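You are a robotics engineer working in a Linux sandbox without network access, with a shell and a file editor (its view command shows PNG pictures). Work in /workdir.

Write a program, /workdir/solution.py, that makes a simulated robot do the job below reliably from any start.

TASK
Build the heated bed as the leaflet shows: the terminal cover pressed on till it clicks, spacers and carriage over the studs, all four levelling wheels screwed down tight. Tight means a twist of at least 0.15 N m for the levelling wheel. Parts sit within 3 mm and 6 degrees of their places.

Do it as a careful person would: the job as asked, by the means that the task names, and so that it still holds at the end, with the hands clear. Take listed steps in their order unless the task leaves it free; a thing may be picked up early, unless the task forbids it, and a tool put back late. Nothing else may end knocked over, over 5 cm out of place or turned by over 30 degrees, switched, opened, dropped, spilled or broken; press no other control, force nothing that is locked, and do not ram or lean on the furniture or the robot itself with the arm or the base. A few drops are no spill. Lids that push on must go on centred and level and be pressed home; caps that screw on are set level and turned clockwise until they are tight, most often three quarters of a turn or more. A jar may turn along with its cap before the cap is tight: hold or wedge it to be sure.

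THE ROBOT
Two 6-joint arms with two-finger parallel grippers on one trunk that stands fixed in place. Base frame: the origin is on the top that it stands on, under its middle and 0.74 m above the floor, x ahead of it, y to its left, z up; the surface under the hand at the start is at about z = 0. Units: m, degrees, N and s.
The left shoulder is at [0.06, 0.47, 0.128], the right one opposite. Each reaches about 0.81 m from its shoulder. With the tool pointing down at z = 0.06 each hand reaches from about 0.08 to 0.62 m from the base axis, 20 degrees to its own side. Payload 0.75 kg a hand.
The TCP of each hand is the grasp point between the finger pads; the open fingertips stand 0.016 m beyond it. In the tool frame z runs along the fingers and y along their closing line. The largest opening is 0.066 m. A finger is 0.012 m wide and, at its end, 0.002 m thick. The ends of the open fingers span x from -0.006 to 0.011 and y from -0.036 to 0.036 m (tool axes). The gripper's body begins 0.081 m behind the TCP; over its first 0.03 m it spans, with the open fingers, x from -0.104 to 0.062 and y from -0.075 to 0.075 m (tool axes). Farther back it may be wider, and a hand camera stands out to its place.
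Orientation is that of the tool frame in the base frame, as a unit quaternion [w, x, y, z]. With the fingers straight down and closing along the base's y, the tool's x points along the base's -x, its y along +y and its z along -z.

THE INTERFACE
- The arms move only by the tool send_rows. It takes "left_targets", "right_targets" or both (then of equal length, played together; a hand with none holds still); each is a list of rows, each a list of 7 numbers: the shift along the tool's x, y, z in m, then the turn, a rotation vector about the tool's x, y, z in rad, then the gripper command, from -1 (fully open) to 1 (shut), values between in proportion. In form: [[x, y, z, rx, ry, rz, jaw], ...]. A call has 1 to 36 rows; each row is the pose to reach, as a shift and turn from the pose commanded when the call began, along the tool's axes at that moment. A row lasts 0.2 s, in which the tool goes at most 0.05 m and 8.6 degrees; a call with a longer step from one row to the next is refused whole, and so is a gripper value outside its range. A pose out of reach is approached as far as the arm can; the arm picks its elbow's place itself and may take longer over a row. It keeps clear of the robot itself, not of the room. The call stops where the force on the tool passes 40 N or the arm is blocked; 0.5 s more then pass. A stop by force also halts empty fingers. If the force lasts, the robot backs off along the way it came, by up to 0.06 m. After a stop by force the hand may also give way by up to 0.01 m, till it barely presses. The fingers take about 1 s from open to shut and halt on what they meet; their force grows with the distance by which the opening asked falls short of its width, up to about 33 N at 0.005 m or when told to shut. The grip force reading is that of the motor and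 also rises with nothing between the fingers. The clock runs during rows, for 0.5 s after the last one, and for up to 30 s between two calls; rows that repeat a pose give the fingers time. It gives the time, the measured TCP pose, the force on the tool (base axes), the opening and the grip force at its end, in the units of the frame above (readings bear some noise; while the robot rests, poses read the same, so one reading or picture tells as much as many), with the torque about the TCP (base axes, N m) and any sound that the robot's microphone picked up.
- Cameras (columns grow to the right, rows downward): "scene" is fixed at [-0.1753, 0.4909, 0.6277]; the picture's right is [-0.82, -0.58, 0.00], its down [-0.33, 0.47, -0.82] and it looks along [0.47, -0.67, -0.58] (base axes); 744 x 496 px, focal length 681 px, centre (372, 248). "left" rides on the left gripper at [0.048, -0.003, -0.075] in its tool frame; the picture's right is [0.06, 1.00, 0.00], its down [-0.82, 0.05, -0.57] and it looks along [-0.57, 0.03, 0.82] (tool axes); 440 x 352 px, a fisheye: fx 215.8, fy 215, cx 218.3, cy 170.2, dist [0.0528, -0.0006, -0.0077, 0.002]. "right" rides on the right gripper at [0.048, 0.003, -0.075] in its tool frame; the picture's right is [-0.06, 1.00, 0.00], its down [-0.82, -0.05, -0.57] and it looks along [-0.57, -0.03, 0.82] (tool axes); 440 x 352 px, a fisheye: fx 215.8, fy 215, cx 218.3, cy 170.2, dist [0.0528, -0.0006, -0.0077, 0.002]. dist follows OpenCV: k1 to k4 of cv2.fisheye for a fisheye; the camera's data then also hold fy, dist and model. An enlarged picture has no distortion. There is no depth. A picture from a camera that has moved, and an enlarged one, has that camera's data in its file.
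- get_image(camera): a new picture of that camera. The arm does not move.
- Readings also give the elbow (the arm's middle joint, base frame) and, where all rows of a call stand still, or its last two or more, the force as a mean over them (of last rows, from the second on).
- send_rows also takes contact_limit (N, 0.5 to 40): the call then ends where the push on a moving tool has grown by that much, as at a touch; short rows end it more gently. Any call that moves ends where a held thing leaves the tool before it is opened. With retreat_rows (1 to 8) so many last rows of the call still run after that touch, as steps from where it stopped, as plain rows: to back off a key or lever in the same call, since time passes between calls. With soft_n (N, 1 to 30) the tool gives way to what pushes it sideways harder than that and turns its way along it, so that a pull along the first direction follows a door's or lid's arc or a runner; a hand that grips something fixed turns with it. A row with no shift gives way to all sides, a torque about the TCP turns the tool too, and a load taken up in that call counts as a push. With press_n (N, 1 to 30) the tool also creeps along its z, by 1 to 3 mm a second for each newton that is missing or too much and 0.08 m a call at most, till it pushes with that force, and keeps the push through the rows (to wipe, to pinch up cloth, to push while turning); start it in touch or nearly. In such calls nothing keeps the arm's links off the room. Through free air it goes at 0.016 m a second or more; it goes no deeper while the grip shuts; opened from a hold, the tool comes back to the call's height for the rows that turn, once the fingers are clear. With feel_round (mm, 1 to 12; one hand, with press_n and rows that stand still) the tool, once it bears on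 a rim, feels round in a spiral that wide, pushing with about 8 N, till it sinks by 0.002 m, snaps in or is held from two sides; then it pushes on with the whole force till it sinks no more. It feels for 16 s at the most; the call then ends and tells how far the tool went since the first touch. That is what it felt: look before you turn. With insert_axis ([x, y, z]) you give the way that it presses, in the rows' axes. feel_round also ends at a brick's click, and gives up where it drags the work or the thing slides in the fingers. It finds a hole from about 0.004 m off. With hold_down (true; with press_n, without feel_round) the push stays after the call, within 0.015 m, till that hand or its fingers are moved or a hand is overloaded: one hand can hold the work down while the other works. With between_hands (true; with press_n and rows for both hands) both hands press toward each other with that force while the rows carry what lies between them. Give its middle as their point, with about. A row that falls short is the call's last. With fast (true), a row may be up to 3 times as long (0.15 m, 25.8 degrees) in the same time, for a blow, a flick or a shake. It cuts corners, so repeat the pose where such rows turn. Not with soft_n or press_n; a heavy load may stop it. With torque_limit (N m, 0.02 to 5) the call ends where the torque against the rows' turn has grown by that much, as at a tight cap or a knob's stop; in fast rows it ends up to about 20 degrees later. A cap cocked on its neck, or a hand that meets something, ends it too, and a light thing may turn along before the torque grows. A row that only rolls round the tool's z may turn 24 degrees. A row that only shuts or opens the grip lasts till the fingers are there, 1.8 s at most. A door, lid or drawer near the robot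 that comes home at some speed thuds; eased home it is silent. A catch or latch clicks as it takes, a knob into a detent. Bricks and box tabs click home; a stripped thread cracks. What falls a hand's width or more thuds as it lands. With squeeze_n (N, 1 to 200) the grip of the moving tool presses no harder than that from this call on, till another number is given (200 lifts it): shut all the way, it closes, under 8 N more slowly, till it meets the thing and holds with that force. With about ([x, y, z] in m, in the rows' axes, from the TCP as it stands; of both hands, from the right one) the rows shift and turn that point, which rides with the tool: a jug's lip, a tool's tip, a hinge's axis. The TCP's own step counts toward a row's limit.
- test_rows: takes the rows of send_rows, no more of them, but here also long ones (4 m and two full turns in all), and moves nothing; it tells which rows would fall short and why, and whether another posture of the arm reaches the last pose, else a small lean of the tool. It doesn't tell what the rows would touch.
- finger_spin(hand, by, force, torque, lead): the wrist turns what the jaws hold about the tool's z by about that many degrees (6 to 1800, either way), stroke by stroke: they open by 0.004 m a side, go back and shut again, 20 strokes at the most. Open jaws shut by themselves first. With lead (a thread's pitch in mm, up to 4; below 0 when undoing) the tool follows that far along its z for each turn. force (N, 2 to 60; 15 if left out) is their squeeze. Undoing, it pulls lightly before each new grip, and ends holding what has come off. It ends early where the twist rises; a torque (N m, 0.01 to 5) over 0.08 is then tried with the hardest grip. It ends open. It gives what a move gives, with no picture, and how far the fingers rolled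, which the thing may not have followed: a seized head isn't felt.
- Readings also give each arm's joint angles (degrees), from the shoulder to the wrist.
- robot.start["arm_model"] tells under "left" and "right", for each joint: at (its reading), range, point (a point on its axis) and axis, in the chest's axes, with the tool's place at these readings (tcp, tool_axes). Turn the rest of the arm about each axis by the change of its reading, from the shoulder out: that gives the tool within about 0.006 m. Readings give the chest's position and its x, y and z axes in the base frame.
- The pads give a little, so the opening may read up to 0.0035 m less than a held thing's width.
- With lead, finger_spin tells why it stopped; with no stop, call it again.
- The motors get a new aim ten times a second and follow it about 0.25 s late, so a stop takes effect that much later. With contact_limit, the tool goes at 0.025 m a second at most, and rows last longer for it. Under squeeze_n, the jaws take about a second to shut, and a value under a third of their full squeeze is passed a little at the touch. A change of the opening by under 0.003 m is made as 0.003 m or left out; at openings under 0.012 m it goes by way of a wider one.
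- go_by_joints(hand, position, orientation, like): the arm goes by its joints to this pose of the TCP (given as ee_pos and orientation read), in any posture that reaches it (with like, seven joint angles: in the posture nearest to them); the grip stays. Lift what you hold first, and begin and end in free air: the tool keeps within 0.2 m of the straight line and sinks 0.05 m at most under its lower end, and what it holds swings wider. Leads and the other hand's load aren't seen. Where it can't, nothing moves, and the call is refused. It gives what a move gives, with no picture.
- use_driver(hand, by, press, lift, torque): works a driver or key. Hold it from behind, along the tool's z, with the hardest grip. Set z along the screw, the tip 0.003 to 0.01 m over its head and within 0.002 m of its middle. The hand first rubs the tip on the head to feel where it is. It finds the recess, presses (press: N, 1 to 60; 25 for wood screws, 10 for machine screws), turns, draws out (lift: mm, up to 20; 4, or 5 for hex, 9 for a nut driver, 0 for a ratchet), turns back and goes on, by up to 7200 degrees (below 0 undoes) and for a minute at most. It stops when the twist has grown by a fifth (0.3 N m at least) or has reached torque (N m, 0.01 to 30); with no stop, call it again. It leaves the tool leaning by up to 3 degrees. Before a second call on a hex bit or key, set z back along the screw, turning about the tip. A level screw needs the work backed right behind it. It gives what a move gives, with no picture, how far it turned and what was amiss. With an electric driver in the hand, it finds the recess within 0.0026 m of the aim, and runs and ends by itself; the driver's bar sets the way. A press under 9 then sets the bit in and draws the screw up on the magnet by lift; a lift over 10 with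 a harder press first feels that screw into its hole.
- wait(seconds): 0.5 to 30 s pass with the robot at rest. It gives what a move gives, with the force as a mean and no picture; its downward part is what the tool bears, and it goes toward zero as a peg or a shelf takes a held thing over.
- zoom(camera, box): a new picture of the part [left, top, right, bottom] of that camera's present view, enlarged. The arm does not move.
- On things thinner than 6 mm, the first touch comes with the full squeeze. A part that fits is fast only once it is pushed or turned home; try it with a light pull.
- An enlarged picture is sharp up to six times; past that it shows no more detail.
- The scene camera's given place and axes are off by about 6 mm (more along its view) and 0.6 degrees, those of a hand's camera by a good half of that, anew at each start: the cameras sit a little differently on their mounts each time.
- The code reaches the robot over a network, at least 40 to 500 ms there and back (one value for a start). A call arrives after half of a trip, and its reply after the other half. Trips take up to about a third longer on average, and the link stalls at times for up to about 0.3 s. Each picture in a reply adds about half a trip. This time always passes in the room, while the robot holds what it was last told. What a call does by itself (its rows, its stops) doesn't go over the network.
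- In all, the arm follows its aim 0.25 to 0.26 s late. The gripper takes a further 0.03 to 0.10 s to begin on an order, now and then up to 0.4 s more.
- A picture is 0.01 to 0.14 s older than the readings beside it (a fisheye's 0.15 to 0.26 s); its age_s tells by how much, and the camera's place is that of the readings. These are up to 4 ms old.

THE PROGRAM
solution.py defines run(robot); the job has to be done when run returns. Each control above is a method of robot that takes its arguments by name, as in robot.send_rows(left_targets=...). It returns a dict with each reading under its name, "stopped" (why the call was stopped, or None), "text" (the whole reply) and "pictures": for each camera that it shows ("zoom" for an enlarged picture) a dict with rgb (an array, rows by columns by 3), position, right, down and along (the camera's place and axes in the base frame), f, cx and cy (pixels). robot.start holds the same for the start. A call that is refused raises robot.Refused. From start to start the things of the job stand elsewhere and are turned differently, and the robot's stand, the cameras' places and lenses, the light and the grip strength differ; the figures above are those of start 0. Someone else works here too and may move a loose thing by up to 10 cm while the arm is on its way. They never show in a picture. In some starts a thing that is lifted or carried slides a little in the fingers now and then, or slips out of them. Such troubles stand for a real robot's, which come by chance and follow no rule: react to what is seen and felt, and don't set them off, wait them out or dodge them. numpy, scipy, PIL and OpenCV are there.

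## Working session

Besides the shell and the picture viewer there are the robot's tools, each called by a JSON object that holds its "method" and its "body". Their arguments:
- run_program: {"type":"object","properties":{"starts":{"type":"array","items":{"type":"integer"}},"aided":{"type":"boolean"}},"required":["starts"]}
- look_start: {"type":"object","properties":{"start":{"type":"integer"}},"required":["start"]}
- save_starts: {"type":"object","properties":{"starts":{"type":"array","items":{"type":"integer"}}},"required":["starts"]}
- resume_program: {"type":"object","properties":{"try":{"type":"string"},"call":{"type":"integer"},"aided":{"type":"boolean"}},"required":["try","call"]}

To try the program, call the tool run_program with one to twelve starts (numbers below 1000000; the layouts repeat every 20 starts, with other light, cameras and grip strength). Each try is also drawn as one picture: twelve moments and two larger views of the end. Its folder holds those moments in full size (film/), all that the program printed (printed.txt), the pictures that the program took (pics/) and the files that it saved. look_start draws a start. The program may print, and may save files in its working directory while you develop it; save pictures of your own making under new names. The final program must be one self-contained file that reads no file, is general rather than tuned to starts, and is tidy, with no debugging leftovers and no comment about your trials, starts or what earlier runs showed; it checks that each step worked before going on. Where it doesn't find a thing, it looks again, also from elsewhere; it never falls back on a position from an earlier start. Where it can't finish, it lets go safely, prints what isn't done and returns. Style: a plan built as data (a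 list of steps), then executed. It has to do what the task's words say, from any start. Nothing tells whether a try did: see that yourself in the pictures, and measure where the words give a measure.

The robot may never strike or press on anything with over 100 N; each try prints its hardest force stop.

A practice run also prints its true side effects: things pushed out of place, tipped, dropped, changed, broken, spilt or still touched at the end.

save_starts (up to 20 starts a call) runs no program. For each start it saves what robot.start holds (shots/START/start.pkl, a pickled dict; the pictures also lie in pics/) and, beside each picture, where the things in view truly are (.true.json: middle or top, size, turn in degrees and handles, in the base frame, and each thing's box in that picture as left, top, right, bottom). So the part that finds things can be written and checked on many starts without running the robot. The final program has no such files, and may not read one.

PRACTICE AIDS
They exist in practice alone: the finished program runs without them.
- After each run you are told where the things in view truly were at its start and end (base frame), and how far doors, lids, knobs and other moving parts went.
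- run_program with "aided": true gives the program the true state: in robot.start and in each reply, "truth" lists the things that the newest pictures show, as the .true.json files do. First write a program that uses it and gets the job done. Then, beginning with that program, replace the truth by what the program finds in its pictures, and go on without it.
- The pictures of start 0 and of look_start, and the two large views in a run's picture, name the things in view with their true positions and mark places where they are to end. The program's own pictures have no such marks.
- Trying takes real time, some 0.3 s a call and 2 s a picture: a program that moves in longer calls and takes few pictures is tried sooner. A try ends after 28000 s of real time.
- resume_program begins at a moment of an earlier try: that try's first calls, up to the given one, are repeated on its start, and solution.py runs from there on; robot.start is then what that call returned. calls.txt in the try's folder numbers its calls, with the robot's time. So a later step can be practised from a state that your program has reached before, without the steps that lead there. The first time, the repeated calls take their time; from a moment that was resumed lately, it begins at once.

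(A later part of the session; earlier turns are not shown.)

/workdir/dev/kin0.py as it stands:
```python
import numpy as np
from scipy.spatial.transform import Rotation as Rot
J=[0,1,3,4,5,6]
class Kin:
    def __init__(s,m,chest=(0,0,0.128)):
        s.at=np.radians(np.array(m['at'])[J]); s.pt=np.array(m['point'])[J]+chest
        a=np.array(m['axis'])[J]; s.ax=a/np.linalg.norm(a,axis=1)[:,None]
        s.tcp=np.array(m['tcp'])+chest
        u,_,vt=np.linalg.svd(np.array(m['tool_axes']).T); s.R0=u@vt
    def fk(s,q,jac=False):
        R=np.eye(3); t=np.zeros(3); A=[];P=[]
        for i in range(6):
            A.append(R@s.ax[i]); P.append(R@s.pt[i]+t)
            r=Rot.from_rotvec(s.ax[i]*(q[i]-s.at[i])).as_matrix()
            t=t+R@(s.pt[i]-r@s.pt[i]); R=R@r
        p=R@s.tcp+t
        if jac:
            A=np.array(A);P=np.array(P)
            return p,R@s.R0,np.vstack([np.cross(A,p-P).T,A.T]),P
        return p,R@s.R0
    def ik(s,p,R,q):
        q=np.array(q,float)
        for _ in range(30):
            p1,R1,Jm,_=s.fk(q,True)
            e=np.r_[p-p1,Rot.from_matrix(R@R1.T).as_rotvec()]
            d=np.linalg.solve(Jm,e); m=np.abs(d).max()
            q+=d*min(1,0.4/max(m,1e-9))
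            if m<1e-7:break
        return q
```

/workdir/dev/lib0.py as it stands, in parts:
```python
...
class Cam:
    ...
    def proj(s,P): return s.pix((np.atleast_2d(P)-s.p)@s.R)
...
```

View /tmp/a.png

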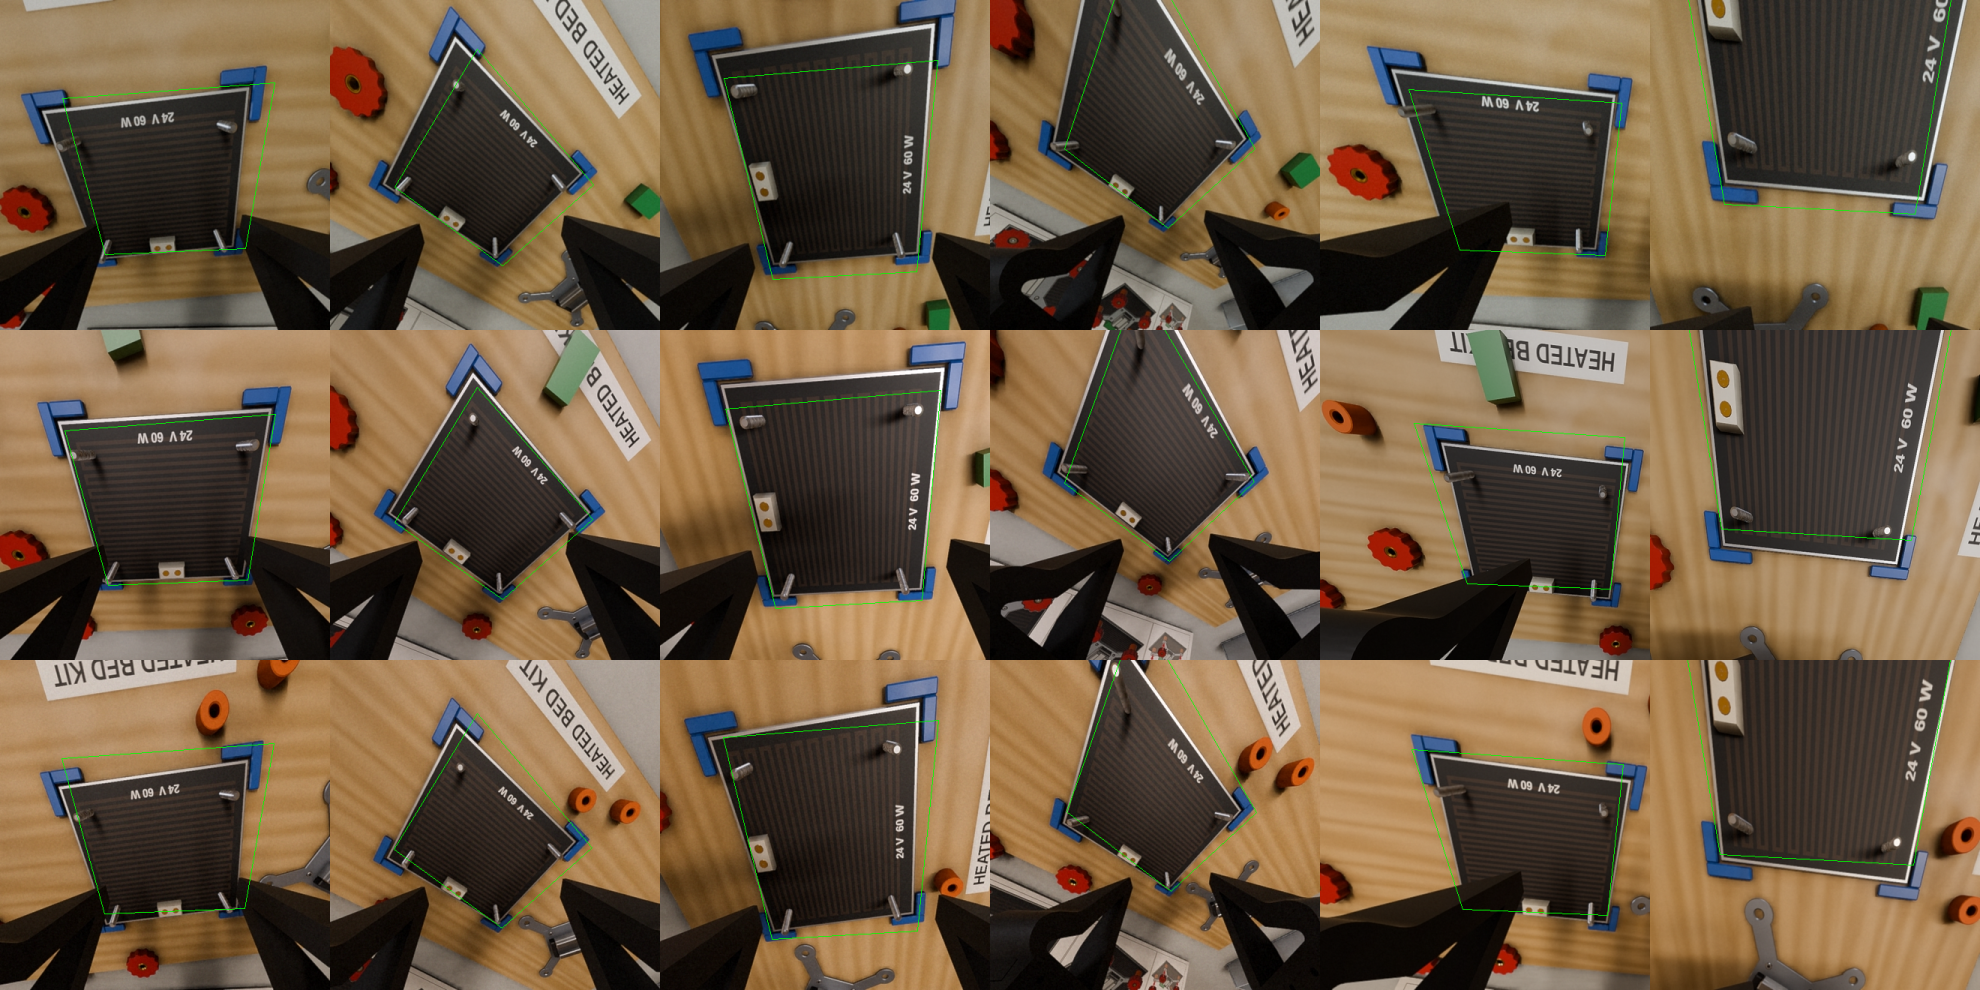

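```bash
cd /workdir; cat > dev/bed0.py <<'E'
from lib0 import *
from scipy.ndimage import map_coordinates, gaussian_filter1d
ZB=0.013; HX,HY=0.056,0.063
def samp(img,uv): return map_coordinates(img,[uv[...,1],uv[...,0]],order=1,cval=np.nan)
def rim_pts(n=40,hx=HX,hy=HY):
    P=[];N=[];S=[]
    s=np.linspace(-.95,.95,n)
    for k,(nx,ny) in enumerate(((1,0),(-1,0),(0,1),(0,-1))):
        for a in s:
            P.append([nx*hx+abs(ny)*a*hx,ny*hy+abs(nx)*a*hy,ZB]);N.append([nx,ny,0]);S.append((k,a))
    return np.array(P),np.array(N,float),np.array(S)
def solve(cam,P,uv,nrm,sig=(0.02,0.1),its=6,pix=0.3):
    p0,R0=cam.p0,cam.R0
    x=np.r_[cam.p-p0,Rot.from_matrix(cam.R@R0.T).as_rotvec()]
    def res(x):
        cam.p=p0+x[:3]; cam.R=Rot.from_rotvec(x[3:]).as_matrix()@R0
        return ((cam.proj(P)-uv)*nrm).sum(1)
    W=np.diag(np.r_[[sig[0]**-2]*3,[sig[1]**-2]*3])
    for it in range(its):
        r=res(x); Jm=np.array([(res(x+1e-6*e)-r)/1e-6 for e in np.eye(6)]).T
        sc=max(pix,1.5*np.median(abs(r))); w=1/(1+(r/sc)**2)**2/sc**2
        H=Jm.T@(Jm*w[:,None])+W
        x=x-np.linalg.solve(H,Jm.T@(w*r)+W@x)
    return res(x),H
def fit_bed(pic,centre,off=0.0,hx=HX,hy=HY):
    cam=Cam(pic); cam.c=cam.c+off; cam.p0,cam.R0=cam.p.copy(),cam.R.copy()
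    g=pic['rgb'].min(2).astype(float)
    P,N,S=rim_pts(hx=hx,hy=hy); P=P+[centre[0],centre[1],0]
    for rng in (0.022,0.008):
        t=np.arange(-rng-.004,rng+.004,0.00025)
        pr=samp(g,cam.proj((P[:,None]+N[:,None]*t[:,None]).reshape(-1,3)).reshape(len(P),-1,2))
        sm=gaussian_filter1d(pr,1.5,axis=1)
        rid=np.nan_to_num(np.minimum(np.roll(sm,-4,1)-np.maximum(np.roll(sm,6,1),np.roll(sm,12,1))*1.5,np.roll(sm,-4,1)-np.roll(sm,-18,1))); rid=np.clip(rid,0,30); rid[:,:12]=0; rid[:,-18:]=0
        Q=[];UV=[];NR=[]
        for k in range(4):
            m=np.where(S[:,0]==k)[0]; best=(0,)
            for sl in np.arange(-36,37):
                sh=np.round(sl*S[m,1]).astype(int)
                sc=sum(np.roll(rid[i],-j) for i,j in zip(m,sh))
                if sc.max()>best[0]: best=(sc.max(),sh+sc.argmax())
            if best[0]<150: continue
            j=np.clip(best[1],0,len(t)-1); ok=rid[m,j]>5
            X=P[m]+N[m]*t[j][:,None]; Q+=list(P[m][ok]); UV+=list(cam.proj(X)[ok])
            T=cam.proj(X+np.cross(N[m],[0,0,1e-4]))-cam.proj(X); T/=np.linalg.norm(T,axis=1)[:,None]; NR+=list(np.c_[-T[:,1],T[:,0]][ok])
        solve(cam,np.array(Q),np.array(UV),np.array(NR),pix=3,its=10)
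    for rng in (3,2,2):
        uv=cam.proj(P); T=cam.proj(P+np.cross(N,[0,0,1e-4]))-uv; T/=np.linalg.norm(T,axis=1)[:,None]; n=np.c_[-T[:,1],T[:,0]]
        n*=np.sign(((cam.proj(P+N*1e-4)-uv)*n).sum(1))[:,None]
        t=np.arange(-rng-1,rng+1.01,.25)
        pr=np.mean([samp(g,uv[:,None]+n[:,None]*t[:,None]+T[:,None]*a) for a in(-2,-1,0,1,2)],0)
        d=np.nan_to_num(gaussian_filter1d(pr,2,axis=1,order=1))[:,4:-4]; tt=t[4:-4]
        j=d.argmax(1); ok=(j>0)&(j<d.shape[1]-1)&(d.max(1)>3); j=np.clip(j,1,d.shape[1]-2); i=np.arange(len(j))
        a,b,c=d[i,j-1],d[i,j],d[i,j+1]; o=tt[j]+.25*.5*(a-c)/np.minimum(a-2*b+c,-1e-9)
        r,H=solve(cam,P[ok],(uv+n*o[:,None])[ok],n[ok])
    cam.obs=(P[ok]-[centre[0],centre[1],0],(uv+n*o[:,None])[ok],n[ok],S[ok,0],r); cam.H=H
    return cam
def rect(cam,rgb,cx,cy,z,hw,res):
    a=np.arange(-hw,hw,res); X,Y=np.meshgrid(cx-a,cy-a,indexing='ij')
    uv=cam.proj(np.c_[X.ravel(),Y.ravel(),np.full(X.size,z)]).reshape(len(a),len(a),2).astype(np.float32)
    return cv2.remap(rgb,uv[...,0],uv[...,1],cv2.INTER_CUBIC)
E
cat > /tmp/t.py <<'E'
import sys,pickle; sys.path.insert(0,'/workdir/dev')
from bed0 import *
ims=[]
for s in (1,4,7):
  st,D=pickle.load(open(f'runs/006_start{s}/data.pkl','rb'))
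  for i,d in enumerate(D):
    c=fit_bed(d['pic'],(.35,-.06),off=-0.5)
    r=c.obs[-1]
    if s==1: print(s,i,d['h'],[int((c.obs[3]==k).sum()) for k in range(4)],np.median(abs(r)).round(2),((c.p-c.p0)*1e3).round(1),np.degrees(Rot.from_matrix(c.R@c.R0.T).as_rotvec()).round(2))
    if i in (6,31): ims.append(rect(c,d['pic']['rgb'],.35,-.06,ZB,.08,.00025))
W=np.vstack([np.hstack(ims[i::2]) for i in range(2)])
cv2.imwrite('/tmp/a.png',W[...,::-1])
E
python3 /tmp/t.py
```

```text
1 0 right [31, 40, 40, 29] 0.03 [-7.4  6.2 -0.5] [ 2.56 -1.73 -2.05]
1 1 right [29, 40, 40, 29] 0.03 [-7.3  6.2 -0.6] [ 2.53 -1.68 -2.07]
1 2 right [32, 40, 40, 28] 0.03 [-7.4  6.9  0.3] [ 2.59 -1.65 -2.08]
1 3 right [31, 40, 40, 29] 0.02 [-7.5  6.2 -0.7] [ 2.57 -1.74 -2.02]
1 4 right [29, 40, 40, 29] 0.02 [-7.6  6.2 -0.5] [ 2.54 -1.63 -2.07]
1 5 right [31, 40, 40, 27] 0.03 [-7.4  6.4 -0.1] [ 2.52 -1.75 -2.02]
1 6 right [31, 40, 40, 28] 0.03 [-7.6  6.2 -0.5] [ 2.52 -1.71 -2.05]
1 7 right [34, 40, 40, 40] 0.03 [-7.4  6.  -0.9] [ 2.52 -1.62 -2.03]
1 8 right [26, 40, 40, 24] 0.03 [-8.1  6.4 -0.3] [ 2.7  -1.31 -1.99]
1 9 right [29, 40, 26, 40] 0.02 [-7.5  6.6 -0.2] [ 2.57 -1.64 -2.07]
1 10 right [40, 40, 40, 37] 0.03 [-6.5  7.2 10.4] [ 4.13 -2.8  -1.99]
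1 11 right [40, 40, 35, 40] 0.03 [-6.4  5.4 -1. ] [ 2.23 -1.94 -2.07]
1 12 right [31, 40, 37, 40] 0.04 [-8.7  4.7 -1.4] [ 2.59 -1.59 -2.19]
1 13 right [40, 40, 37, 40] 0.04 [-7.6  4.3 -1.5] [ 2.56 -1.36 -2.09]
1 14 right [31, 40, 40, 39] 0.02 [-6.6  6.5  1.6] [ 2.45 -1.62 -2.01]
1 15 right [40, 40, 40, 37] 0.03 [-5.   5.4  3.2] [ 2.44 -1.43 -2.  ]
1 16 right [34, 40, 40, 40] 0.03 [-9.3  7.3  0.5] [ 3.4  -0.94 -1.07]
1 17 right [40, 40, 40, 40] 0.03 [-5.8  9.1  7.4] [ 3.1  -4.68 -2.64]
1 18 right [32, 40, 36, 40] 0.03 [-6.7  3.9 -1.3] [ 1.7  -1.09 -2.63]
1 19 right [30, 40, 40, 38] 0.03 [-6.2  6.7  7.3] [ 5.2  -2.7  -1.37]
1 20 right [30, 30, 40, 30] 0.05 [-7.8  4.8 -1.6] [ 2.46 -1.67 -2.31]
1 21 right [32, 37, 34, 40] 0.02 [-5.5  6.3  1.7] [ 2.16 -1.85 -2.06]
1 22 right [18, 40, 40, 31] 0.02 [-6.7  9.3  7.3] [ 3.67 -1.87 -1.93]
1 23 right [31, 40, 35, 38] 0.04 [-6.1  5.6  1.7] [ 2.06 -1.81 -2.17]
1 24 right [28, 35, 0, 40] 0.02 [-8.4  7.8  3.7] [ 2.78 -0.51 -2.04]
1 25 left [16, 40, 40, 32] 0.02 [ 2.5 -1.5 -1.1] [ 1.84 -0.95  2.26]
1 26 left [17, 40, 40, 32] 0.03 [ 2.2 -0.6 -3.4] [ 2.07 -0.78  2.24]
1 27 left [17, 40, 40, 30] 0.03 [ 2.  -0.5 -3.1] [ 2.02 -0.69  2.17]
1 28 left [17, 40, 40, 32] 0.02 [ 2.7 -1.1 -1.8] [ 1.8  -1.07  2.28]
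1 29 left [23, 40, 40, 29] 0.03 [ 2.6 -1.  -2.1] [ 1.91 -0.84  2.07]
1 30 left [20, 40, 40, 31] 0.02 [ 2.5 -0.5 -3.4] [ 1.99 -0.64  2.03]
1 31 left [19, 40, 40, 30] 0.03 [ 1.5  1.1 -4.1] [ 2.05 -0.67  2.04]
1 32 left [23, 40, 40, 38] 0.03 [ 2.1 -1.1 -3.4] [ 1.97 -0.6   2.48]
1 33 left [15, 40, 40, 27] 0.04 [ 2.7 -0.6 -2.7] [ 1.95 -0.73  1.92]
1 34 left [32, 40, 40, 24] 0.03 [ 1.5  0.3 -9.1] [ 2.76 -0.38  2.51]
1 35 left [40, 40, 40, 37] 0.03 [ 2.3 -0.5 -2.5] [ 2.08 -0.47  2.01]
1 36 left [40, 40, 40, 37] 0.03 [ 0.9  0.7 -7.7] [2.85 0.15 2.42]
1 37 left [30, 37, 40, 33] 0.03 [ 2.6 -0.2 -3.3] [ 2.27 -0.6   1.88]
1 38 left [20, 22, 40, 0] 0.02 [ 2.2  1.8 -4. ] [ 2.01 -0.33  1.81]
1 39 left [31, 18, 40, 15] 0.02 [ 1.9 -0.8 -1.9] [ 2.01 -0.54  1.84]
1 40 left [40, 40, 40, 37] 0.03 [ 0.9 -0.8 -0.9] [ 1.98 -0.5   1.81]
1 41 left [26, 40, 40, 36] 0.04 [ 3.3 -0.2 -1.5] [ 1.06 -1.03  2.  ]
1 42 left [17, 40, 40, 37] 0.03 [ 0.3 -1.1 -9. ] [ 3.97 -0.17  2.49]
1 43 left [7, 40, 40, 36] 0.03 [ 0.1  0.4 -2.4] [ 2.33 -0.96  2.36]
1 44 left [20, 40, 40, 36] 0.04 [ 1.7 -1.1 -3.4] [2.18 1.42 0.51]
1 45 left [36, 6, 40, 0] 0.01 [ 1.7  0.4 -4.3] [2.31 0.56 1.12]
1 46 left [40, 39, 40, 13] 0.03 [ 0.8 -0.8 -1.9] [2.24 0.13 1.53]
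1 47 left [13, 40, 40, 4] 0.02 [ 5.5 32.2 19.5] [1.16 0.66 1.4 ]
1 48 left [40, 40, 40, 39] 0.03 [ 2.2  0.2 -8.6] [3.06 0.67 2.52]
1 49 left [5, 40, 13, 1] 0.02 [ 13.5  -1.6 -26.3] [0.05 1.11 0.77]
```

View /tmp/a.png

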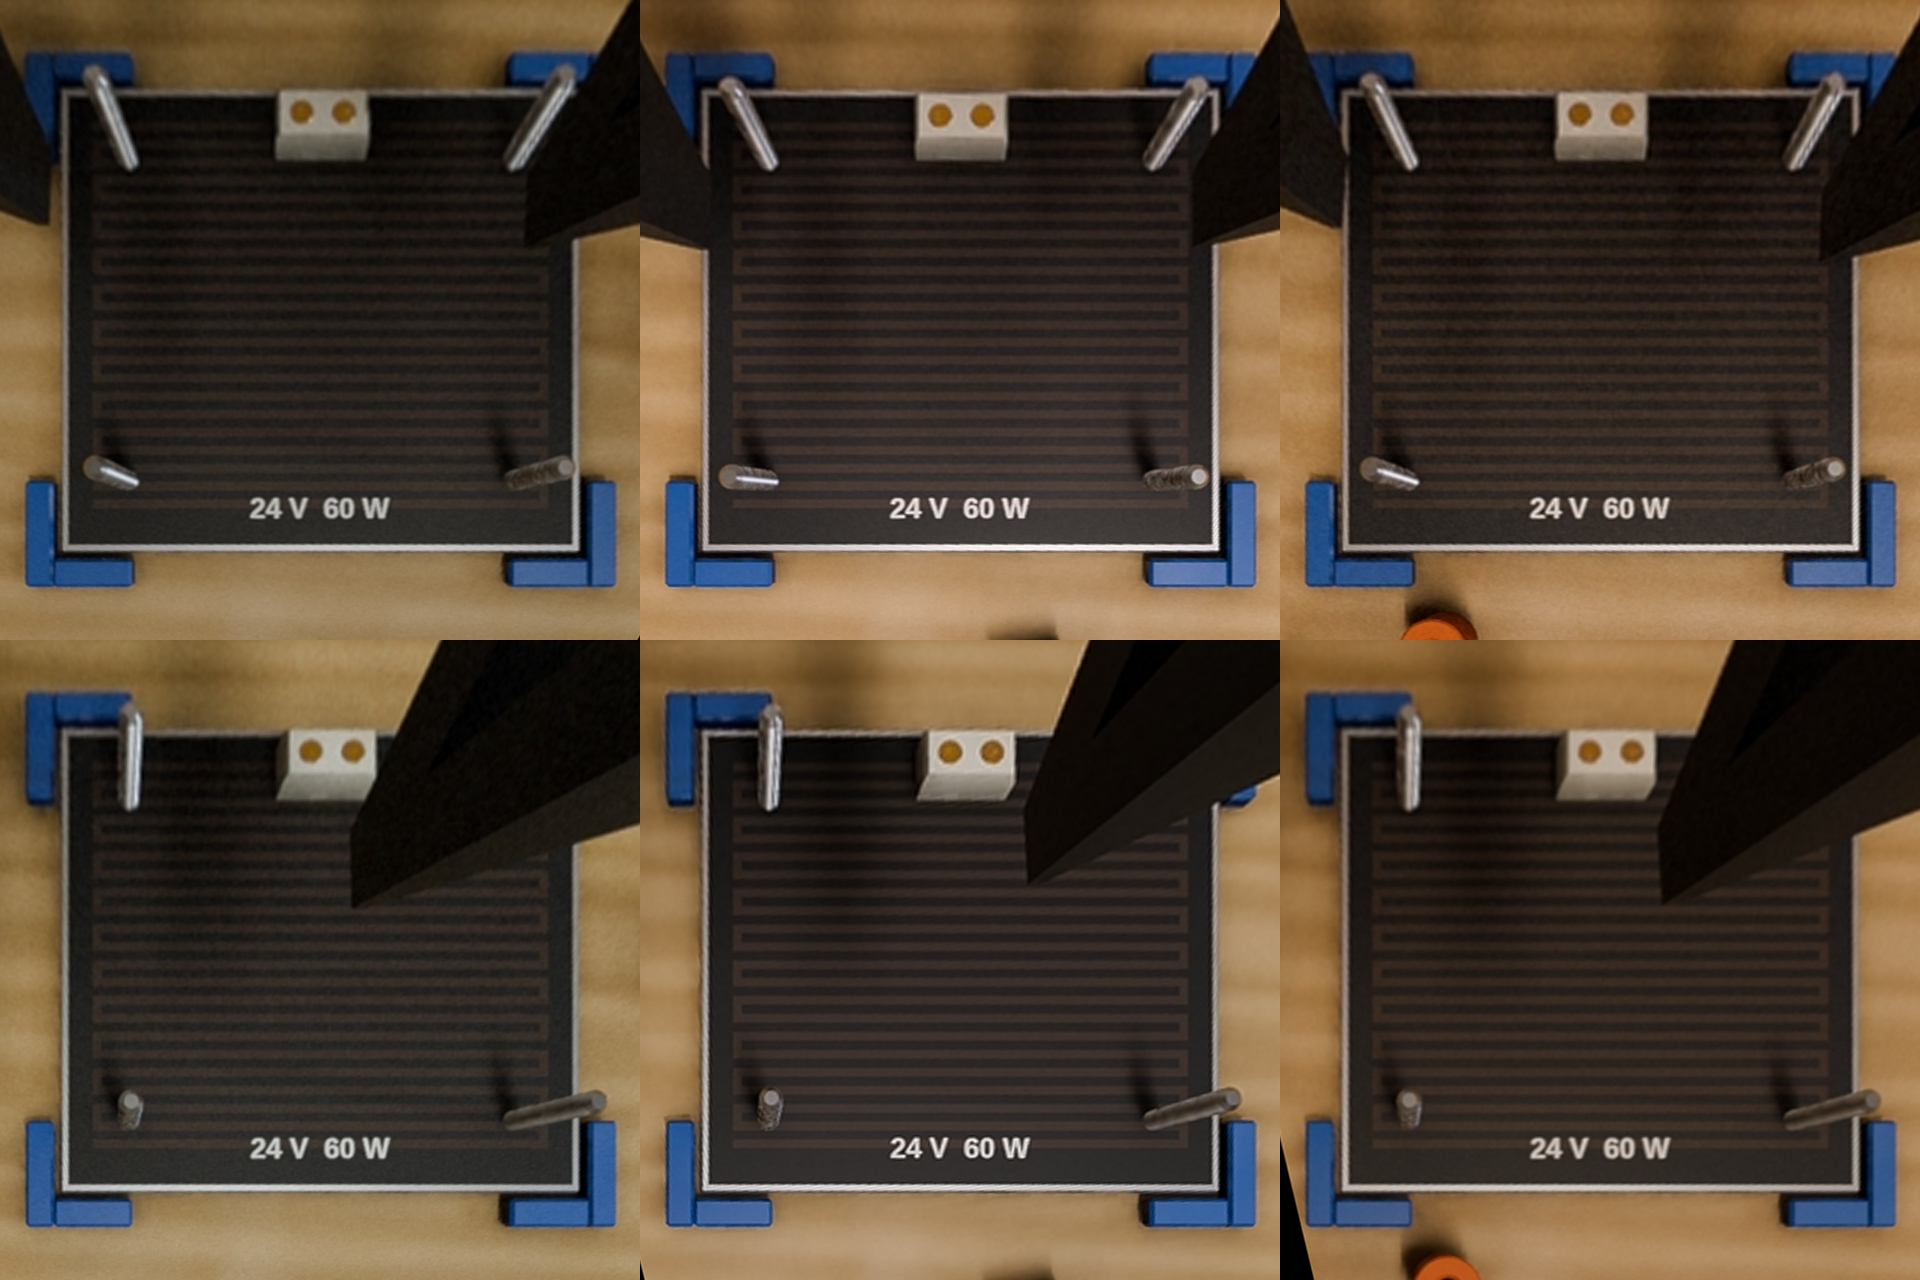

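```bash
cd /workdir; cat > /tmp/t.py <<'E'
import sys,pickle; sys.path.insert(0,'/workdir/dev')
from bed0 import *
for s in (4,7):
  st,D=pickle.load(open(f'runs/006_start{s}/data.pkl','rb'))
  for hx,hy,off in ((.0565,.0635,-.5),(.0565,.0635,0),(.056,.063,-.5),(.0566,.0635,-.5),(.0564,.0635,-.5)):
    rs=[np.sqrt(np.mean(np.clip(fit_bed(D[i]['pic'],(.35,-.06),off=off,hx=hx,hy=hy).obs[-1],-.2,.2)**2)) for i in (0,7,10,11,12,13,15,17,35,36,40)]
    print(s,hx,hy,off,np.mean(rs).round(4))
  # rim profile
  for i in (0,15,40):
    c=fit_bed(D[i]['pic'],(.35,-.06),off=-.5,hx=.0565,hy=.0635); g=D[i]['pic']['rgb'].min(2).astype(float)
    P,N,S=rim_pts(hx=.0565,hy=.0635); P=P+[.35,-.06,0]; t=np.arange(-.002,.004,.0001)
    pr=samp(g,c.proj((P[:,None]+N[:,None]*t[:,None]).reshape(-1,3)).reshape(len(P),-1,2))
    print([(t[np.gradient(np.nanmedian(pr[S[:,0]==k],0)).argmin()]*1e3).round(2) for k in range(4)])
E
python3 /tmp/t.py
cat > /tmp/t2.py <<'E'
import sys,pickle; sys.path.insert(0,'/workdir/dev')
from bed0 import *
out={}
for s in (1,4,7):
  st,D=pickle.load(open(f'runs/006_start{s}/data.pkl','rb'))
  for i,d in enumerate(D):
    h=d['h'];K=Kin(st['arm_model'][h])
    try: c=fit_bed(d['pic'],(.35,-.06),off=-.5,hx=.0565,hy=.0635)
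    except Exception: continue
    cnt=[int((c.obs[3]==k).sum()) for k in range(4)]
    if min(cnt)<10: continue
    L=d['last']; p=np.array(L[h+'_ee_pos']);R=q2R(L[h+'_orientation']);q=np.radians(np.array(L[h+'_joint angles'])[J])
    t=R.T@(c.p0-p);Rm=R.T@c.R0
    Rt=c.R@Rm.T; pt=c.p-Rt@t
    dq=np.degrees(K.ik(pt,Rt,q)-K.ik(p,R,q))
    out[s,i]=(h,q,p,R,c.p0,c.R0,c.p,c.R)
    if s!=7: print(s,i,h[0],np.degrees(q).round(0),dq.round(2),((pt-p)*1e3).round(1))
pickle.dump(out,open('/tmp/poses.pkl','wb'))
E
python3 /tmp/t2.py
```

```text
4 0.0565 0.0635 -0.5 0.0743
4 0.0565 0.0635 0 0.078
4 0.056 0.063 -0.5 0.069
4 0.0566 0.0635 -0.5 0.1027
4 0.0564 0.0635 -0.5 0.075
[np.float64(1.9), np.float64(1.5), np.float64(1.6), np.float64(1.7)]
[np.float64(1.6), np.float64(1.5), np.float64(1.5), np.float64(1.4)]
[np.float64(1.3), np.float64(1.5), np.float64(1.5), np.float64(1.4)]
7 0.0565 0.0635 -0.5 0.0612
7 0.0565 0.0635 0 0.0686
7 0.056 0.063 -0.5 0.057
7 0.0566 0.0635 -0.5 0.0912
7 0.0564 0.0635 -0.5 0.0645
[np.float64(1.7), np.float64(1.6), np.float64(1.5), np.float64(1.8)]
[np.float64(1.8), np.float64(1.6), np.float64(1.5), np.float64(2.0)]
[np.float64(1.5), np.float64(1.6), np.float64(1.8), np.float64(2.0)]
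1 0 r [55. 32. 67. -0. 82. 54.] [ 1.08 -1.81  2.68 -0.07 -4.01  3.17] [-5.9  7.8  2.2]
1 1 r [55. 31. 68. -0. 82. 55.] [ 1.09 -1.77  2.62 -0.1  -3.93  3.21] [-5.9  7.7  2.1]
1 2 r [55. 32. 67. -0. 82. 55.] [ 1.1  -1.71  2.39 -0.   -3.79  3.21] [-6.   8.5  2.9]
1 3 r [55. 31. 68. -0. 82. 55.] [ 1.11 -1.81  2.68 -0.13 -4.02  3.19] [-6.   7.8  2.1]
1 4 r [54. 31. 67. -0. 82. 55.] [ 1.1  -1.8   2.66 -0.03 -3.93  3.19] [-6.2  7.8  2.2]
1 5 r [55. 32. 66. -0. 82. 55.] [ 1.11 -1.77  2.53 -0.12 -3.87  3.18] [-5.9  8.   2.6]
1 6 r [55. 32. 68. -0. 82. 55.] [ 1.11 -1.79  2.64 -0.09 -3.93  3.21] [-6.2  7.8  2.2]
1 7 r [55. 32. 55. -0. 95. 55.] [ 1.07 -2.08  3.08  0.01 -4.08  3.11] [-6.2  7.6  2.2]
1 8 r [62. 36. 49. -0. 95. 61.] [ 1.17 -1.88  2.83 -0.03 -3.98  3.19] [-7.5  8.5  2.5]
1 9 r [56. 17. 81. -0. 82. 56.] [ 1.3  -1.59  1.86 -0.08 -3.32  3.42] [-6.5  7.9  2.7]
1 10 r [ 54.  56.  17.  -0. 108.  54.] [ 0.87 -6.49  9.87  0.12 -8.44  2.97] [-3.2 10.9 14.5]
1 11 r [47. 29. 68. -0. 85. 47.] [ 0.87 -1.86  2.64 -0.   -3.67  2.95] [-4.2  6.4  2.2]
1 12 r [55. 29. 66. -0. 84. 10.] [ 1.01 -1.99  2.82 -0.02 -3.85  3.23] [-6.1  6.5  2.7]
1 13 r [ 55.  29.  66.  -0.  84. -35.] [ 0.81 -1.46  1.98  0.17 -3.32  2.9 ] [-4.3  7.3  2.5]
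1 14 r [ 55.  29.  66.  -0.  84. 100.] [ 1.18 -1.61  2.2  -0.07 -3.61  3.21] [-6.2  8.7  2.7]
1 15 r [ 55.  29.  66.  -0.  84. 144.] [ 0.95 -1.32  1.7   0.19 -3.29  2.95] [-4.8  8.8  2.8]
1 16 r [ 65.  21.  84. -20.  69.  72.] [ 1.45 -1.18  1.53 -0.33 -2.84  3.78] [-9.5  9.2  2.8]
1 17 r [ 45.  58.  15.  14. 119.  51.] [ 0.97 -6.79 10.34 -1.45 -9.49  1.2 ] [ 1.5 12.5 11. ]
1 18 r [47. 13. 97. 14. 57. 41.] [ 1.08 -1.65  2.41 -0.31 -3.49  3.21] [-5.2  3.3  1.7]
1 19 r [ 61.  57.  18. -12. 120.  57.] [ 0.82 -6.48  9.95  1.44 -8.83  4.34] [-4.3 12.   9. ]
1 20 r [54. 42. 54. -1. 82.  9.] [ 0.87 -1.97  3.29 -0.24 -4.17  3.25] [-4.6  6.6  2. ]
1 21 r [49. 27. 80. -0. 71. 93.] [ 1.08 -1.47  2.   -0.23 -3.4   3.26] [-4.5  7.8  2.8]
1 22 r [ 59.  54.  14.  -1. 109.  73.] [ 1.09 -3.91  5.83  0.04 -6.05  3.17] [-5.1 12.8 10.5]
1 23 r [ 44.  -9. 114.  -0.  72.  57.] [ 1.41 -2.03  1.25 -0.12 -1.94  3.64] [-5.3  5.   4.9]
1 25 l [60. 48. 36. -0. 97. 60.] [ 0.21  1.63 -3.32 -1.76  2.95  2.21] [2.9 2.9 1.5]
1 26 l [60. 46. 37. -0. 97. 60.] [ 0.2   1.34 -2.3  -1.75  2.52  2.17] [ 2.4  4.  -0.9]
1 27 l [61. 46. 38.  0. 96. 60.] [ 0.19  1.15 -1.95 -1.64  2.33  2.16] [ 2.1  4.1 -0.8]
1 28 l [60. 48. 35. -0. 97. 60.] [ 0.2   1.5  -2.96 -1.86  2.64  2.19] [3.3 3.2 0.9]
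1 29 l [60. 45. 45.  1. 89. 60.] [ 0.19  1.07 -2.01 -1.77  2.25  2.23] [3.  3.4 0.2]
1 30 l [60. 43. 46.  1. 89. 59.] [ 0.15  1.01 -1.65 -1.67  2.1   2.16] [ 2.8  3.9 -1.2]
1 31 l [60. 42. 48.  1. 88. 59.] [ 0.18  0.37 -0.33 -1.73  1.47  2.22] [ 1.7  5.7 -2. ]
1 32 l [ 60.  46.  26.   1. 105.  59.] [ 0.23  2.37 -4.42 -1.74  3.54  2.19] [ 2.1  3.5 -0.8]
1 33 l [61. 26. 67.  1. 85. 60.] [ 0.18  0.56 -0.89 -1.68  1.71  2.22] [ 2.6  4.2 -0.2]
1 34 l [ 65.  53.  18.   1. 107.  65.] [ 0.23  0.74 -0.07 -1.69  1.65  2.19] [ 0.9  6.1 -7. ]
1 35 l [52. 36. 55.  2. 88. 51.] [ 0.11  0.8  -1.37 -1.72  1.96  2.15] [ 2.7  4.6 -0.3]
1 36 l [ 55.  55.  18.   2. 105.  55.] [ 0.14  3.34 -5.47 -1.66  4.62  2.1 ] [ 0.5  6.6 -6. ]
1 37 l [ 57.  31.  66.   1.  82. 101.] [ 0.3   0.7  -1.22 -1.87  2.13  2.41] [1.8 4.2 0.1]
1 39 l [57. 30. 67.  1. 82. 11.] [ 0.11  0.74 -1.06 -1.65  1.7   2.17] [ 3.1  4.  -1. ]
1 40 l [ 57.  30.  66.   1.  82. -34.] [ 0.15  0.92 -1.41 -1.58  1.88  2.16] [ 3.   3.1 -0.9]
1 41 l [ 67.  21.  84. -19.  66.  73.] [ 0.15  0.32 -0.5  -1.68  1.58  2.2 ] [3.2 4.  1.2]
1 42 l [ 47.  56.  20.  16. 114.  51.] [ 0.3   2.45 -3.54 -2.09  3.3   3.24] [ 0.8  6.3 -7. ]
1 44 l [39. 17. 98. 37. 56. 22.] [ 0.    0.77 -0.99 -2.04  1.72  2.7 ] [-0.1  3.7 -4.2]
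1 46 l [48. 42. 54. 15. 80.  3.] [ 0.11  0.98 -1.59 -1.57  1.92  2.31] [ 2.   3.7 -2.5]
1 48 l [ 51.  51.  16.  15. 109.  58.] [  0.03  14.34 -27.73  -0.17  15.39   6.01] [ 1.5  6.4 -7.1]
4 0 r [54. 33. 66.  0. 82. 54.] [-0.42  0.26 -0.5   0.53 -0.47 -1.13] [3.7 1.9 0.3]
4 1 r [55. 31. 68.  0. 81. 55.] [-0.4   0.23 -0.44  0.53 -0.4  -1.05] [3.2 1.6 0.2]
4 2 r [55. 32. 67.  0. 82. 55.] [-0.42  0.26 -0.58  0.62 -0.36 -1.08] [3.4 2.  0.7]
4 3 r [55. 31. 68.  0. 82. 55.] [-0.42  0.13 -0.25  0.48 -0.55 -1.08] [3.4 1.2 0.2]
4 4 r [54. 31. 68.  0. 82. 54.] [-0.43  0.19 -0.39  0.66 -0.46 -1.11] [3.1 1.7 0.4]
4 5 r [55. 32. 66. -0. 82. 55.] [-0.41  0.24 -0.46  0.52 -0.48 -1.09] [3.5 1.8 0.2]
4 6 r [55. 32. 67.  0. 82. 55.] [-0.41  0.22 -0.4   0.49 -0.47 -1.07] [3.4 1.6 0.2]
4 7 r [55. 32. 56.  0. 94. 55.] [-0.43  0.35 -0.63  0.6  -0.34 -1.12] [3.3 1.8 0.1]
4 8 r [61. 36. 49.  0. 95. 61.] [-0.32  0.33 -0.59  0.57 -0.39 -1.02] [2.5 2.5 0.1]
4 9 r [55. 17. 81.  0. 83. 55.] [-0.42  0.11 -0.3   0.56 -0.48 -1.08] [2.8 1.7 0.7]
4 10 r [ 54.  56.  16.   0. 109.  54.] [ -0.5   -9.41  18.38   0.69 -10.12  -1.29] [5.  2.6 3.9]
4 11 r [47. 28. 68.  0. 85. 47.] [-0.53  0.56 -1.08  0.62 -0.04 -1.22] [4.9 1.6 0.8]
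4 12 r [55. 28. 68.  0. 84. 10.] [ 0.05  0.75 -1.36  0.25 -0.1  -0.6 ] [2.3 5.6 0.6]
4 13 r [ 55.  28.  68.  -0.  84. -35.] [ 0.49  0.89 -1.64  0.25  0.07 -0.13] [-0.5  8.2  0.8]
4 14 r [ 55.  28.  68.  -0.  84. 100.] [-0.48 -0.81  1.22  0.7  -1.12 -1.37] [ 0.7 -1.9  0.6]
4 15 r [ 55.  28.  68.   0.  84. 145.] [-0.35 -1.62  2.6   1.01 -2.06 -1.13] [-2.5 -2.6  0.4]
4 16 r [ 65.  20.  85. -20.  69.  72.] [-0.3  -0.   -0.33  0.63 -0.26 -1.08] [1.2 1.6 1.3]
4 17 r [ 44.  58.  16.  16. 119.  50.] [ -0.5   13.57 -27.27   2.65  12.48   3.12] [6.  1.6 0.1]
4 18 r [46. 13. 95. 16. 59. 40.] [-0.53  0.14 -0.34  0.52 -0.33 -1.09] [4.4 0.4 1.5]
4 19 r [ 60.  56.  19. -10. 120.  57.] [-0.38  2.79 -5.82  0.44  2.06 -1.62] [3.3 2.5 0.1]
4 20 r [53. 42. 55.  2. 82.  8.] [-0.08  1.14 -2.1   0.36  0.31 -0.71] [3.5 5.4 0.2]
4 21 r [48. 28. 79.  2. 72. 91.] [-0.64 -0.41  0.67  0.72 -0.86 -1.33] [ 2.3 -2.   0.2]
4 22 r [ 58.  53.  16.   2. 109.  72.] [ -0.44  -9.65  18.88   0.57 -10.44  -1.48] [3.5 2.  3.4]
4 23 r [ 41.  -8. 114.   3.  73.  54.] [-0.49 -0.4  -0.51  0.17  0.49 -0.85] [ 1.8 -1.2  4.8]
4 25 l [60. 47. 38. -0. 96. 59.] [-0.09 -1.97  2.1   2.82 -0.51  2.47] [-9.9 -0.8  8.4]
4 26 l [60. 46. 38. -0. 96. 59.] [-0.09 -2.09  2.39  2.79 -0.57  2.3 ] [-10.2   0.1   7.9]
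4 27 l [60. 46. 38.  0. 96. 59.] [-0.08 -2.33  2.75  2.89 -0.7   2.29] [-10.9   0.4   8.4]
4 28 l [60. 48. 37. -0. 96. 60.] [-0.06 -2.14  2.55  2.79 -0.62  2.36] [-10.4  -0.    7.7]
4 29 l [60. 46. 43.  1. 90. 59.] [-0.08 -1.9   2.06  2.73 -0.21  2.38] [-10.3   0.3   8. ]
4 30 l [59. 44. 45.  2. 89. 59.] [-0.06 -2.08  2.24  2.78 -0.49  2.32] [-10.6  -0.    8.7]
4 31 l [60. 44. 45.  1. 89. 59.] [-0.05 -3.37  4.95  2.72 -1.96  2.32] [-12.5   3.6   6.6]
4 32 l [ 60.  49.  22.   1. 107.  59.] [-0.08 -3.18  4.36  2.75 -1.54  2.3 ] [-10.2   0.7   9.1]
4 33 l [60. 27. 66.  1. 85. 59.] [-0.   -1.74  1.28  2.78  0.09  2.4 ] [-11.3   0.3   8.6]
4 34 l [ 65.  55.  13.   1. 109.  64.] [-0.02 -2.38  3.06  2.8  -0.93  2.36] [-9.7 -0.7  8.6]
4 35 l [51. 37. 54.  2. 88. 51.] [-0.26 -2.21  2.31  2.71 -0.45  2.15] [-9.7  0.8  8.7]
4 36 l [ 55.  58.  13.   2. 107.  54.] [-0.24 -4.24  6.44  2.75 -2.54  2.  ] [-8.1 -0.5 10.4]
4 37 l [ 56.  31.  66.   2.  81. 100.] [ 0.01 -0.21 -1.46  2.74  1.39  2.38] [-7.3 -6.3  9.9]
4 39 l [56. 30. 67.  2. 81. 10.] [-0.71 -2.89  3.45  2.63 -0.94  1.66] [-8.4  7.3  7.5]
4 40 l [ 56.  30.  67.   1.  81. -34.] [-1.53 -2.69  3.1   2.67 -0.8   0.85] [-2.  10.3  7.6]
4 41 l [ 66.  21.  84. -19.  65.  73.] [ 0.28 -1.53  1.47  2.8   0.05  2.48] [-12.8   2.4   2. ]
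4 42 l [ 46.  58.  16.  16. 116.  51.] [-0.27 -5.54  8.15  1.74 -3.96  1.2 ] [-5.7 -0.4 15.1]
4 43 l [ 53.  59.  14.   7. 117.  54.] [-0.35 -3.22  4.81  3.21 -1.62  1.96] [-8.3 -0.8  9.3]
4 44 l [36. 18. 98. 42. 57. 18.] [-0.89 -2.4   1.9   2.36  0.11  1.94] [-3.1  4.6 13. ]
4 45 l [40. 32. 78. 20. 70. 79.] [-0.52 -1.12 -0.08  2.81  0.7   2.28] [-2.1 -3.9 13.3]
4 46 l [46. 43. 54. 19. 80. -0.] [-1.13 -3.37  4.87  2.86 -1.74  0.75] [-4.9  7.9  9.7]
4 47 l [29. 11. 95. 20. 78. 24.] [-1.28 -2.15  1.32  2.79  0.77  1.44] [-6.4  3.1 11.6]
4 48 l [ 48.  50.  16.  19. 108.  56.] [-0.49 -3.17  3.91  2.68 -1.03  1.64] [-7.5  2.4 14. ]
```

```bash
cd /workdir; cat > /tmp/t3.py <<'E'
import sys,pickle; sys.path.insert(0,'/workdir/dev')
from bed0 import *
from scipy.optimize import least_squares
out=pickle.load(open('/tmp/poses.pkl','rb'))
for model in ('armframe','wrist+pos','joints'):
 print(model)
 for s in (1,4,7):
  st,_=pickle.load(open(f'runs/006_start{s}/data.pkl','rb'))
  for h in ('right','left'):
    K=Kin(st['arm_model'][h]); sh=K.pt[1]
    Dd=[(k[1],v) for k,v in out.items() if k[0]==s and v[0]==h and np.degrees(v[1][2])>35]
    def res(x):
        r=[]
        for i,(h_,q,p,R,cp,cR,tp,tR) in Dd:
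            t=R.T@(cp-p);Rm=R.T@cR
            A=Rz(np.degrees(np.arctan2(p[1]-sh[1],p[0]-sh[0])))
            if model=='armframe':
                R2=Rot.from_rotvec(A@x[3:6]).as_matrix()@R; p2=p+A@x[:3]+[x[12],x[13],0]
            elif model=='wrist+pos':
                _,_,Jm,_=K.fk(q,True)
                R2=Rot.from_rotvec(Jm[3:,3:]@x[3:6]).as_matrix()@R; p2=p+A@x[:3]+[x[12],x[13],0]
            else:
                _,_,Jm,_=K.fk(q,True); d=Jm@x[:6]
                R2=Rot.from_rotvec(d[3:]).as_matrix()@R; p2=p+d[:3]+[x[12],x[13],0]
            c=p2+R2@(t+x[6:9]); Rc=R2@Rot.from_rotvec(x[9:12]).as_matrix()@Rm
            r.append(np.r_[(c-tp)*1e3,np.degrees(Rot.from_matrix(Rc@tR.T).as_rotvec())*3])
        return np.r_[np.ravel(r),x[6:9]/.003*.5,x[9:12]/.006*.5,x[12:]/.01]
    o=least_squares(res,np.zeros(14),loss='soft_l1'); r=res(o.x)[:-8].reshape(-1,6); x=o.x
    print(s,h,len(Dd),'rms',(np.sqrt((r**2).mean(0))/[1,1,1,3,3,3]).round(2),'p',(x[:3]*1e3).round(1),np.degrees(x[3:6]).round(2),'mount',(x[6:9]*1e3).round(1),np.degrees(x[9:12]).round(2),(x[12:]*1e3).round(1))
E
python3 /tmp/t3.py
```

```text
armframe
1 right 20 rms [0.4  0.35 0.77 0.21 0.17 0.26] p [14.1  0.6 -3.9] [ 0.08 -2.95 -0.41] mount [ 1.2  1.  -6.5] [-0.02 -0.07  1.66] [-12.4  -3.6]
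1 left 15 rms [0.37 0.59 1.13 0.12 0.23 0.36] p [-0.3  6.5 -0.9] [ 1.58  1.44 -0.19] mount [-0.3 -0.7 -0.2] [-0.  -0.1 -2.2] [-3.2 -0.7]
4 right 20 rms [0.68 0.26 1.04 0.14 0.1  0.13] p [ 5.8  1.6 -2.3] [ 0.48 -0.88  0.09] mount [-5.3 -1.2 -2.9] [ 0.18  0.18 -0.5 ] [-3.8 -2.9]
4 left 17 rms [1.22 1.   1.43 0.1  0.11 0.41] p [ 8.4 -5.3  2.9] [-2.79 -0.31  2.02] mount [ 9.4 -1.6 -5.2] [-0.07 -0.01 -0.53] [-1.  11.4]
7 right 20 rms [0.85 0.55 0.65 0.19 0.16 0.36] p [ 3.   6.2 -0.9] [ 3.32 -1.73 -2.61] mount [ 5.4 -0.8 -8.9] [ 0.01 -0.36  0.83] [-0.4 -3.1]
7 left 16 rms [0.91 0.51 1.19 0.1  0.1  0.28] p [ 8.2 -0.5 -0.4] [-1.9  -0.41  1.28] mount [ 2.5 -2.5 -3.4] [ 0.2   0.18 -2.05] [-5.8  7. ]
wrist+pos
1 right 20 rms [0.44 0.45 0.71 0.13 0.13 0.07] p [14.9 -0.3 -6.3] [ 0.09 -2.95  2.09] mount [ 1.3 -0.4 -8.8] [-0.02 -0.06 -0.  ] [-13.4  -3.7]
1 left 15 rms [0.49 0.58 1.2  0.13 0.11 0.05] p [-2.8  6.4  1.2] [-1.57  1.4   2.07] mount [-0.1  1.1  1.9] [-0.06 -0.15 -0.02] [-1.8 -2.9]
4 right 20 rms [0.69 0.26 1.07 0.12 0.06 0.07] p [ 6.2  1.4 -3.1] [ 0.5  -0.89 -0.67] mount [-5.4 -0.8 -3.8] [0.19 0.19 0.  ] [-4.2 -3.1]
4 left 17 rms [1.19 1.01 1.43 0.16 0.15 0.07] p [ 9.2 -3.2  1.4] [ 2.73 -0.43  2.4 ] mount [ 9.4 -1.  -6.8] [-0.1   0.09 -0.  ] [-3.1 10.5]
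7 right 20 rms [0.84 0.43 0.75 0.19 0.09 0.14] p [ 4.1  4.  -3.1] [ 3.33 -1.72  2.97] mount [  5.3  -1.5 -11.1] [ 0.02 -0.33  0.01] [-2.8 -2.7]
7 left 16 rms [0.92 0.51 1.18 0.13 0.06 0.05] p [ 8.6  0.4 -1.6] [ 1.85 -0.43  3.27] mount [ 2.7 -0.6 -4.6] [0.19 0.24 0.01] [-6.7  6.7]
joints
1 right 20 rms [0.46 0.46 0.7  0.12 0.13 0.08] p [-0.1  3.4 -2.5] [ 0.06 -3.02  2.07] mount [ 1.3 -0.5 -3.5] [-0.02 -0.03  0.02] [-10.9  -1. ]
1 left 15 rms [0.47 0.54 0.71 0.1  0.08 0.05] p [10.2  3.9  2.2] [-1.6   1.06  2.64] mount [-0.3  0.9 -2.3] [-0.05 -0.17 -0.01] [ 4.4 -0.5]
4 right 20 rms [0.6  0.39 0.67 0.12 0.07 0.06] p [-5.7  7.8 -6.2] [ 0.51 -0.99 -0.99] mount [-5.4 -0.9 -2.7] [0.2  0.18 0.  ] [-5.5 -0.6]
4 left 17 rms [0.62 1.07 0.58 0.11 0.07 0.07] p [-12.5   0.1   1.5] [ 2.77 -0.54  1.64] mount [ 9.1 -0.6 -8.3] [-0.14  0.12 -0.04] [0.2 3.5]
7 right 20 rms [0.56 0.58 0.91 0.16 0.15 0.14] p [-17.5  -3.9   3.3] [ 3.32 -1.7   1.94] mount [ 5.3 -1.5 -7.2] [ 0.02 -0.32  0.03] [-4.4 -3. ]
7 left 16 rms [0.43 0.93 0.45 0.1  0.08 0.05] p [-7.8  6.6 -2.4] [ 1.9  -0.69  2.81] mount [ 2.8 -0.6 -5.5] [0.16 0.25 0.  ] [-1.2  3.2]
```

```bash
cd /workdir; cat > /tmp/t4.py <<'E'
import sys,pickle; sys.path.insert(0,'/workdir/dev')
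from bed0 import *
st,D=pickle.load(open(f'runs/006_start4/data.pkl','rb'))
cams={i:fit_bed(D[i]['pic'],(.35,-.06),off=-.5,hx=.0565,hy=.0635) for i in (0,7,10,11,12,13,14,15,17,18,19,20,21,35,36,37,39,40)}
# brass dots
rays=[[],[]]
for i,c in cams.items():
    im=rect(c,D[i]['pic']['rgb'],.395,-.06,.022,.016,.0001).astype(float)
    m=((im[...,0]>1.9*im[...,2])&(im[...,0]>80)).astype(np.uint8)
    n,lab,stt,cen=cv2.connectedComponentsWithStats(m)
    cs=[cen[k] for k in range(1,n) if 1500<stt[k,4]<3500]
    if len(cs)!=2: continue
    cs.sort(key=lambda a:a[0])
    for k in range(2):
        X=np.array([.395+.016-cs[k][1]*1e-4,-.06+.016-cs[k][0]*1e-4,.022]); d=X-c.p; rays[k].append((c.p,d/np.linalg.norm(d)))
for k in range(2):
    A=sum(np.eye(3)-np.outer(d,d) for p,d in rays[k]); b=sum((np.eye(3)-np.outer(d,d))@p for p,d in rays[k]); X=np.linalg.solve(A,b)
    print(len(rays[k]),(X-[.35,-.06,0])*1e3,[round(np.linalg.norm(np.cross(X-p,d))*1e3,2) for p,d in rays[k]])
zt=X[2]
def grid(im,hw,res,step=.002):
    im=im.copy()
    for a in np.arange(-hw,hw+1e-9,step):
        k=int(round((a+hw)/res))
        if k<im.shape[0]: im[k,::6]=(0,255,0); im[::6,k]=(0,255,0)
    return im
rows=[]
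rows.append([grid(rect(cams[i],D[i]['pic']['rgb'],.394,-.06,zt,.016,.0001),.016,.0001) for i in (10,11,13,15,20,21)])
rows.append([grid(rect(cams[i],D[i]['pic']['rgb'],.31,-.06-.048,.044,.008,.00005),.008,.00005) for i in (0,7,12,13,14,15)])
rows.append([grid(rect(cams[i],D[i]['pic']['rgb'],.39,-.06+.048,.044,.008,.00005),.008,.00005) for i in (10,11,13,15,20,21)])
cv2.imwrite('/tmp/a.png',np.vstack([np.hstack([x[:320,:320] for x in r]) for r in rows])[...,::-1])
E
python3 /tmp/t4.py
```

```text
18 [46.432   5.0605 22.1672] [np.float64(0.04), np.float64(0.06), np.float64(0.01), np.float64(0.03), np.float64(0.06), np.float64(0.1), np.float64(0.11), np.float64(0.09), np.float64(0.05), np.float64(0.03), np.float64(0.03), np.float64(0.09), np.float64(0.02), np.float64(0.05), np.float64(0.04), np.float64(0.07), np.float64(0.04), np.float64(0.05)]
18 [46.4293 -5.0407 22.1649] [np.float64(0.03), np.float64(0.06), np.float64(0.01), np.float64(0.02), np.float64(0.07), np.float64(0.1), np.float64(0.18), np.float64(0.06), np.float64(0.07), np.float64(0.03), np.float64(0.04), np.float64(0.07), np.float64(0.05), np.float64(0.02), np.float64(0.05), np.float64(0.04), np.float64(0.05), np.float64(0.07)]
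```

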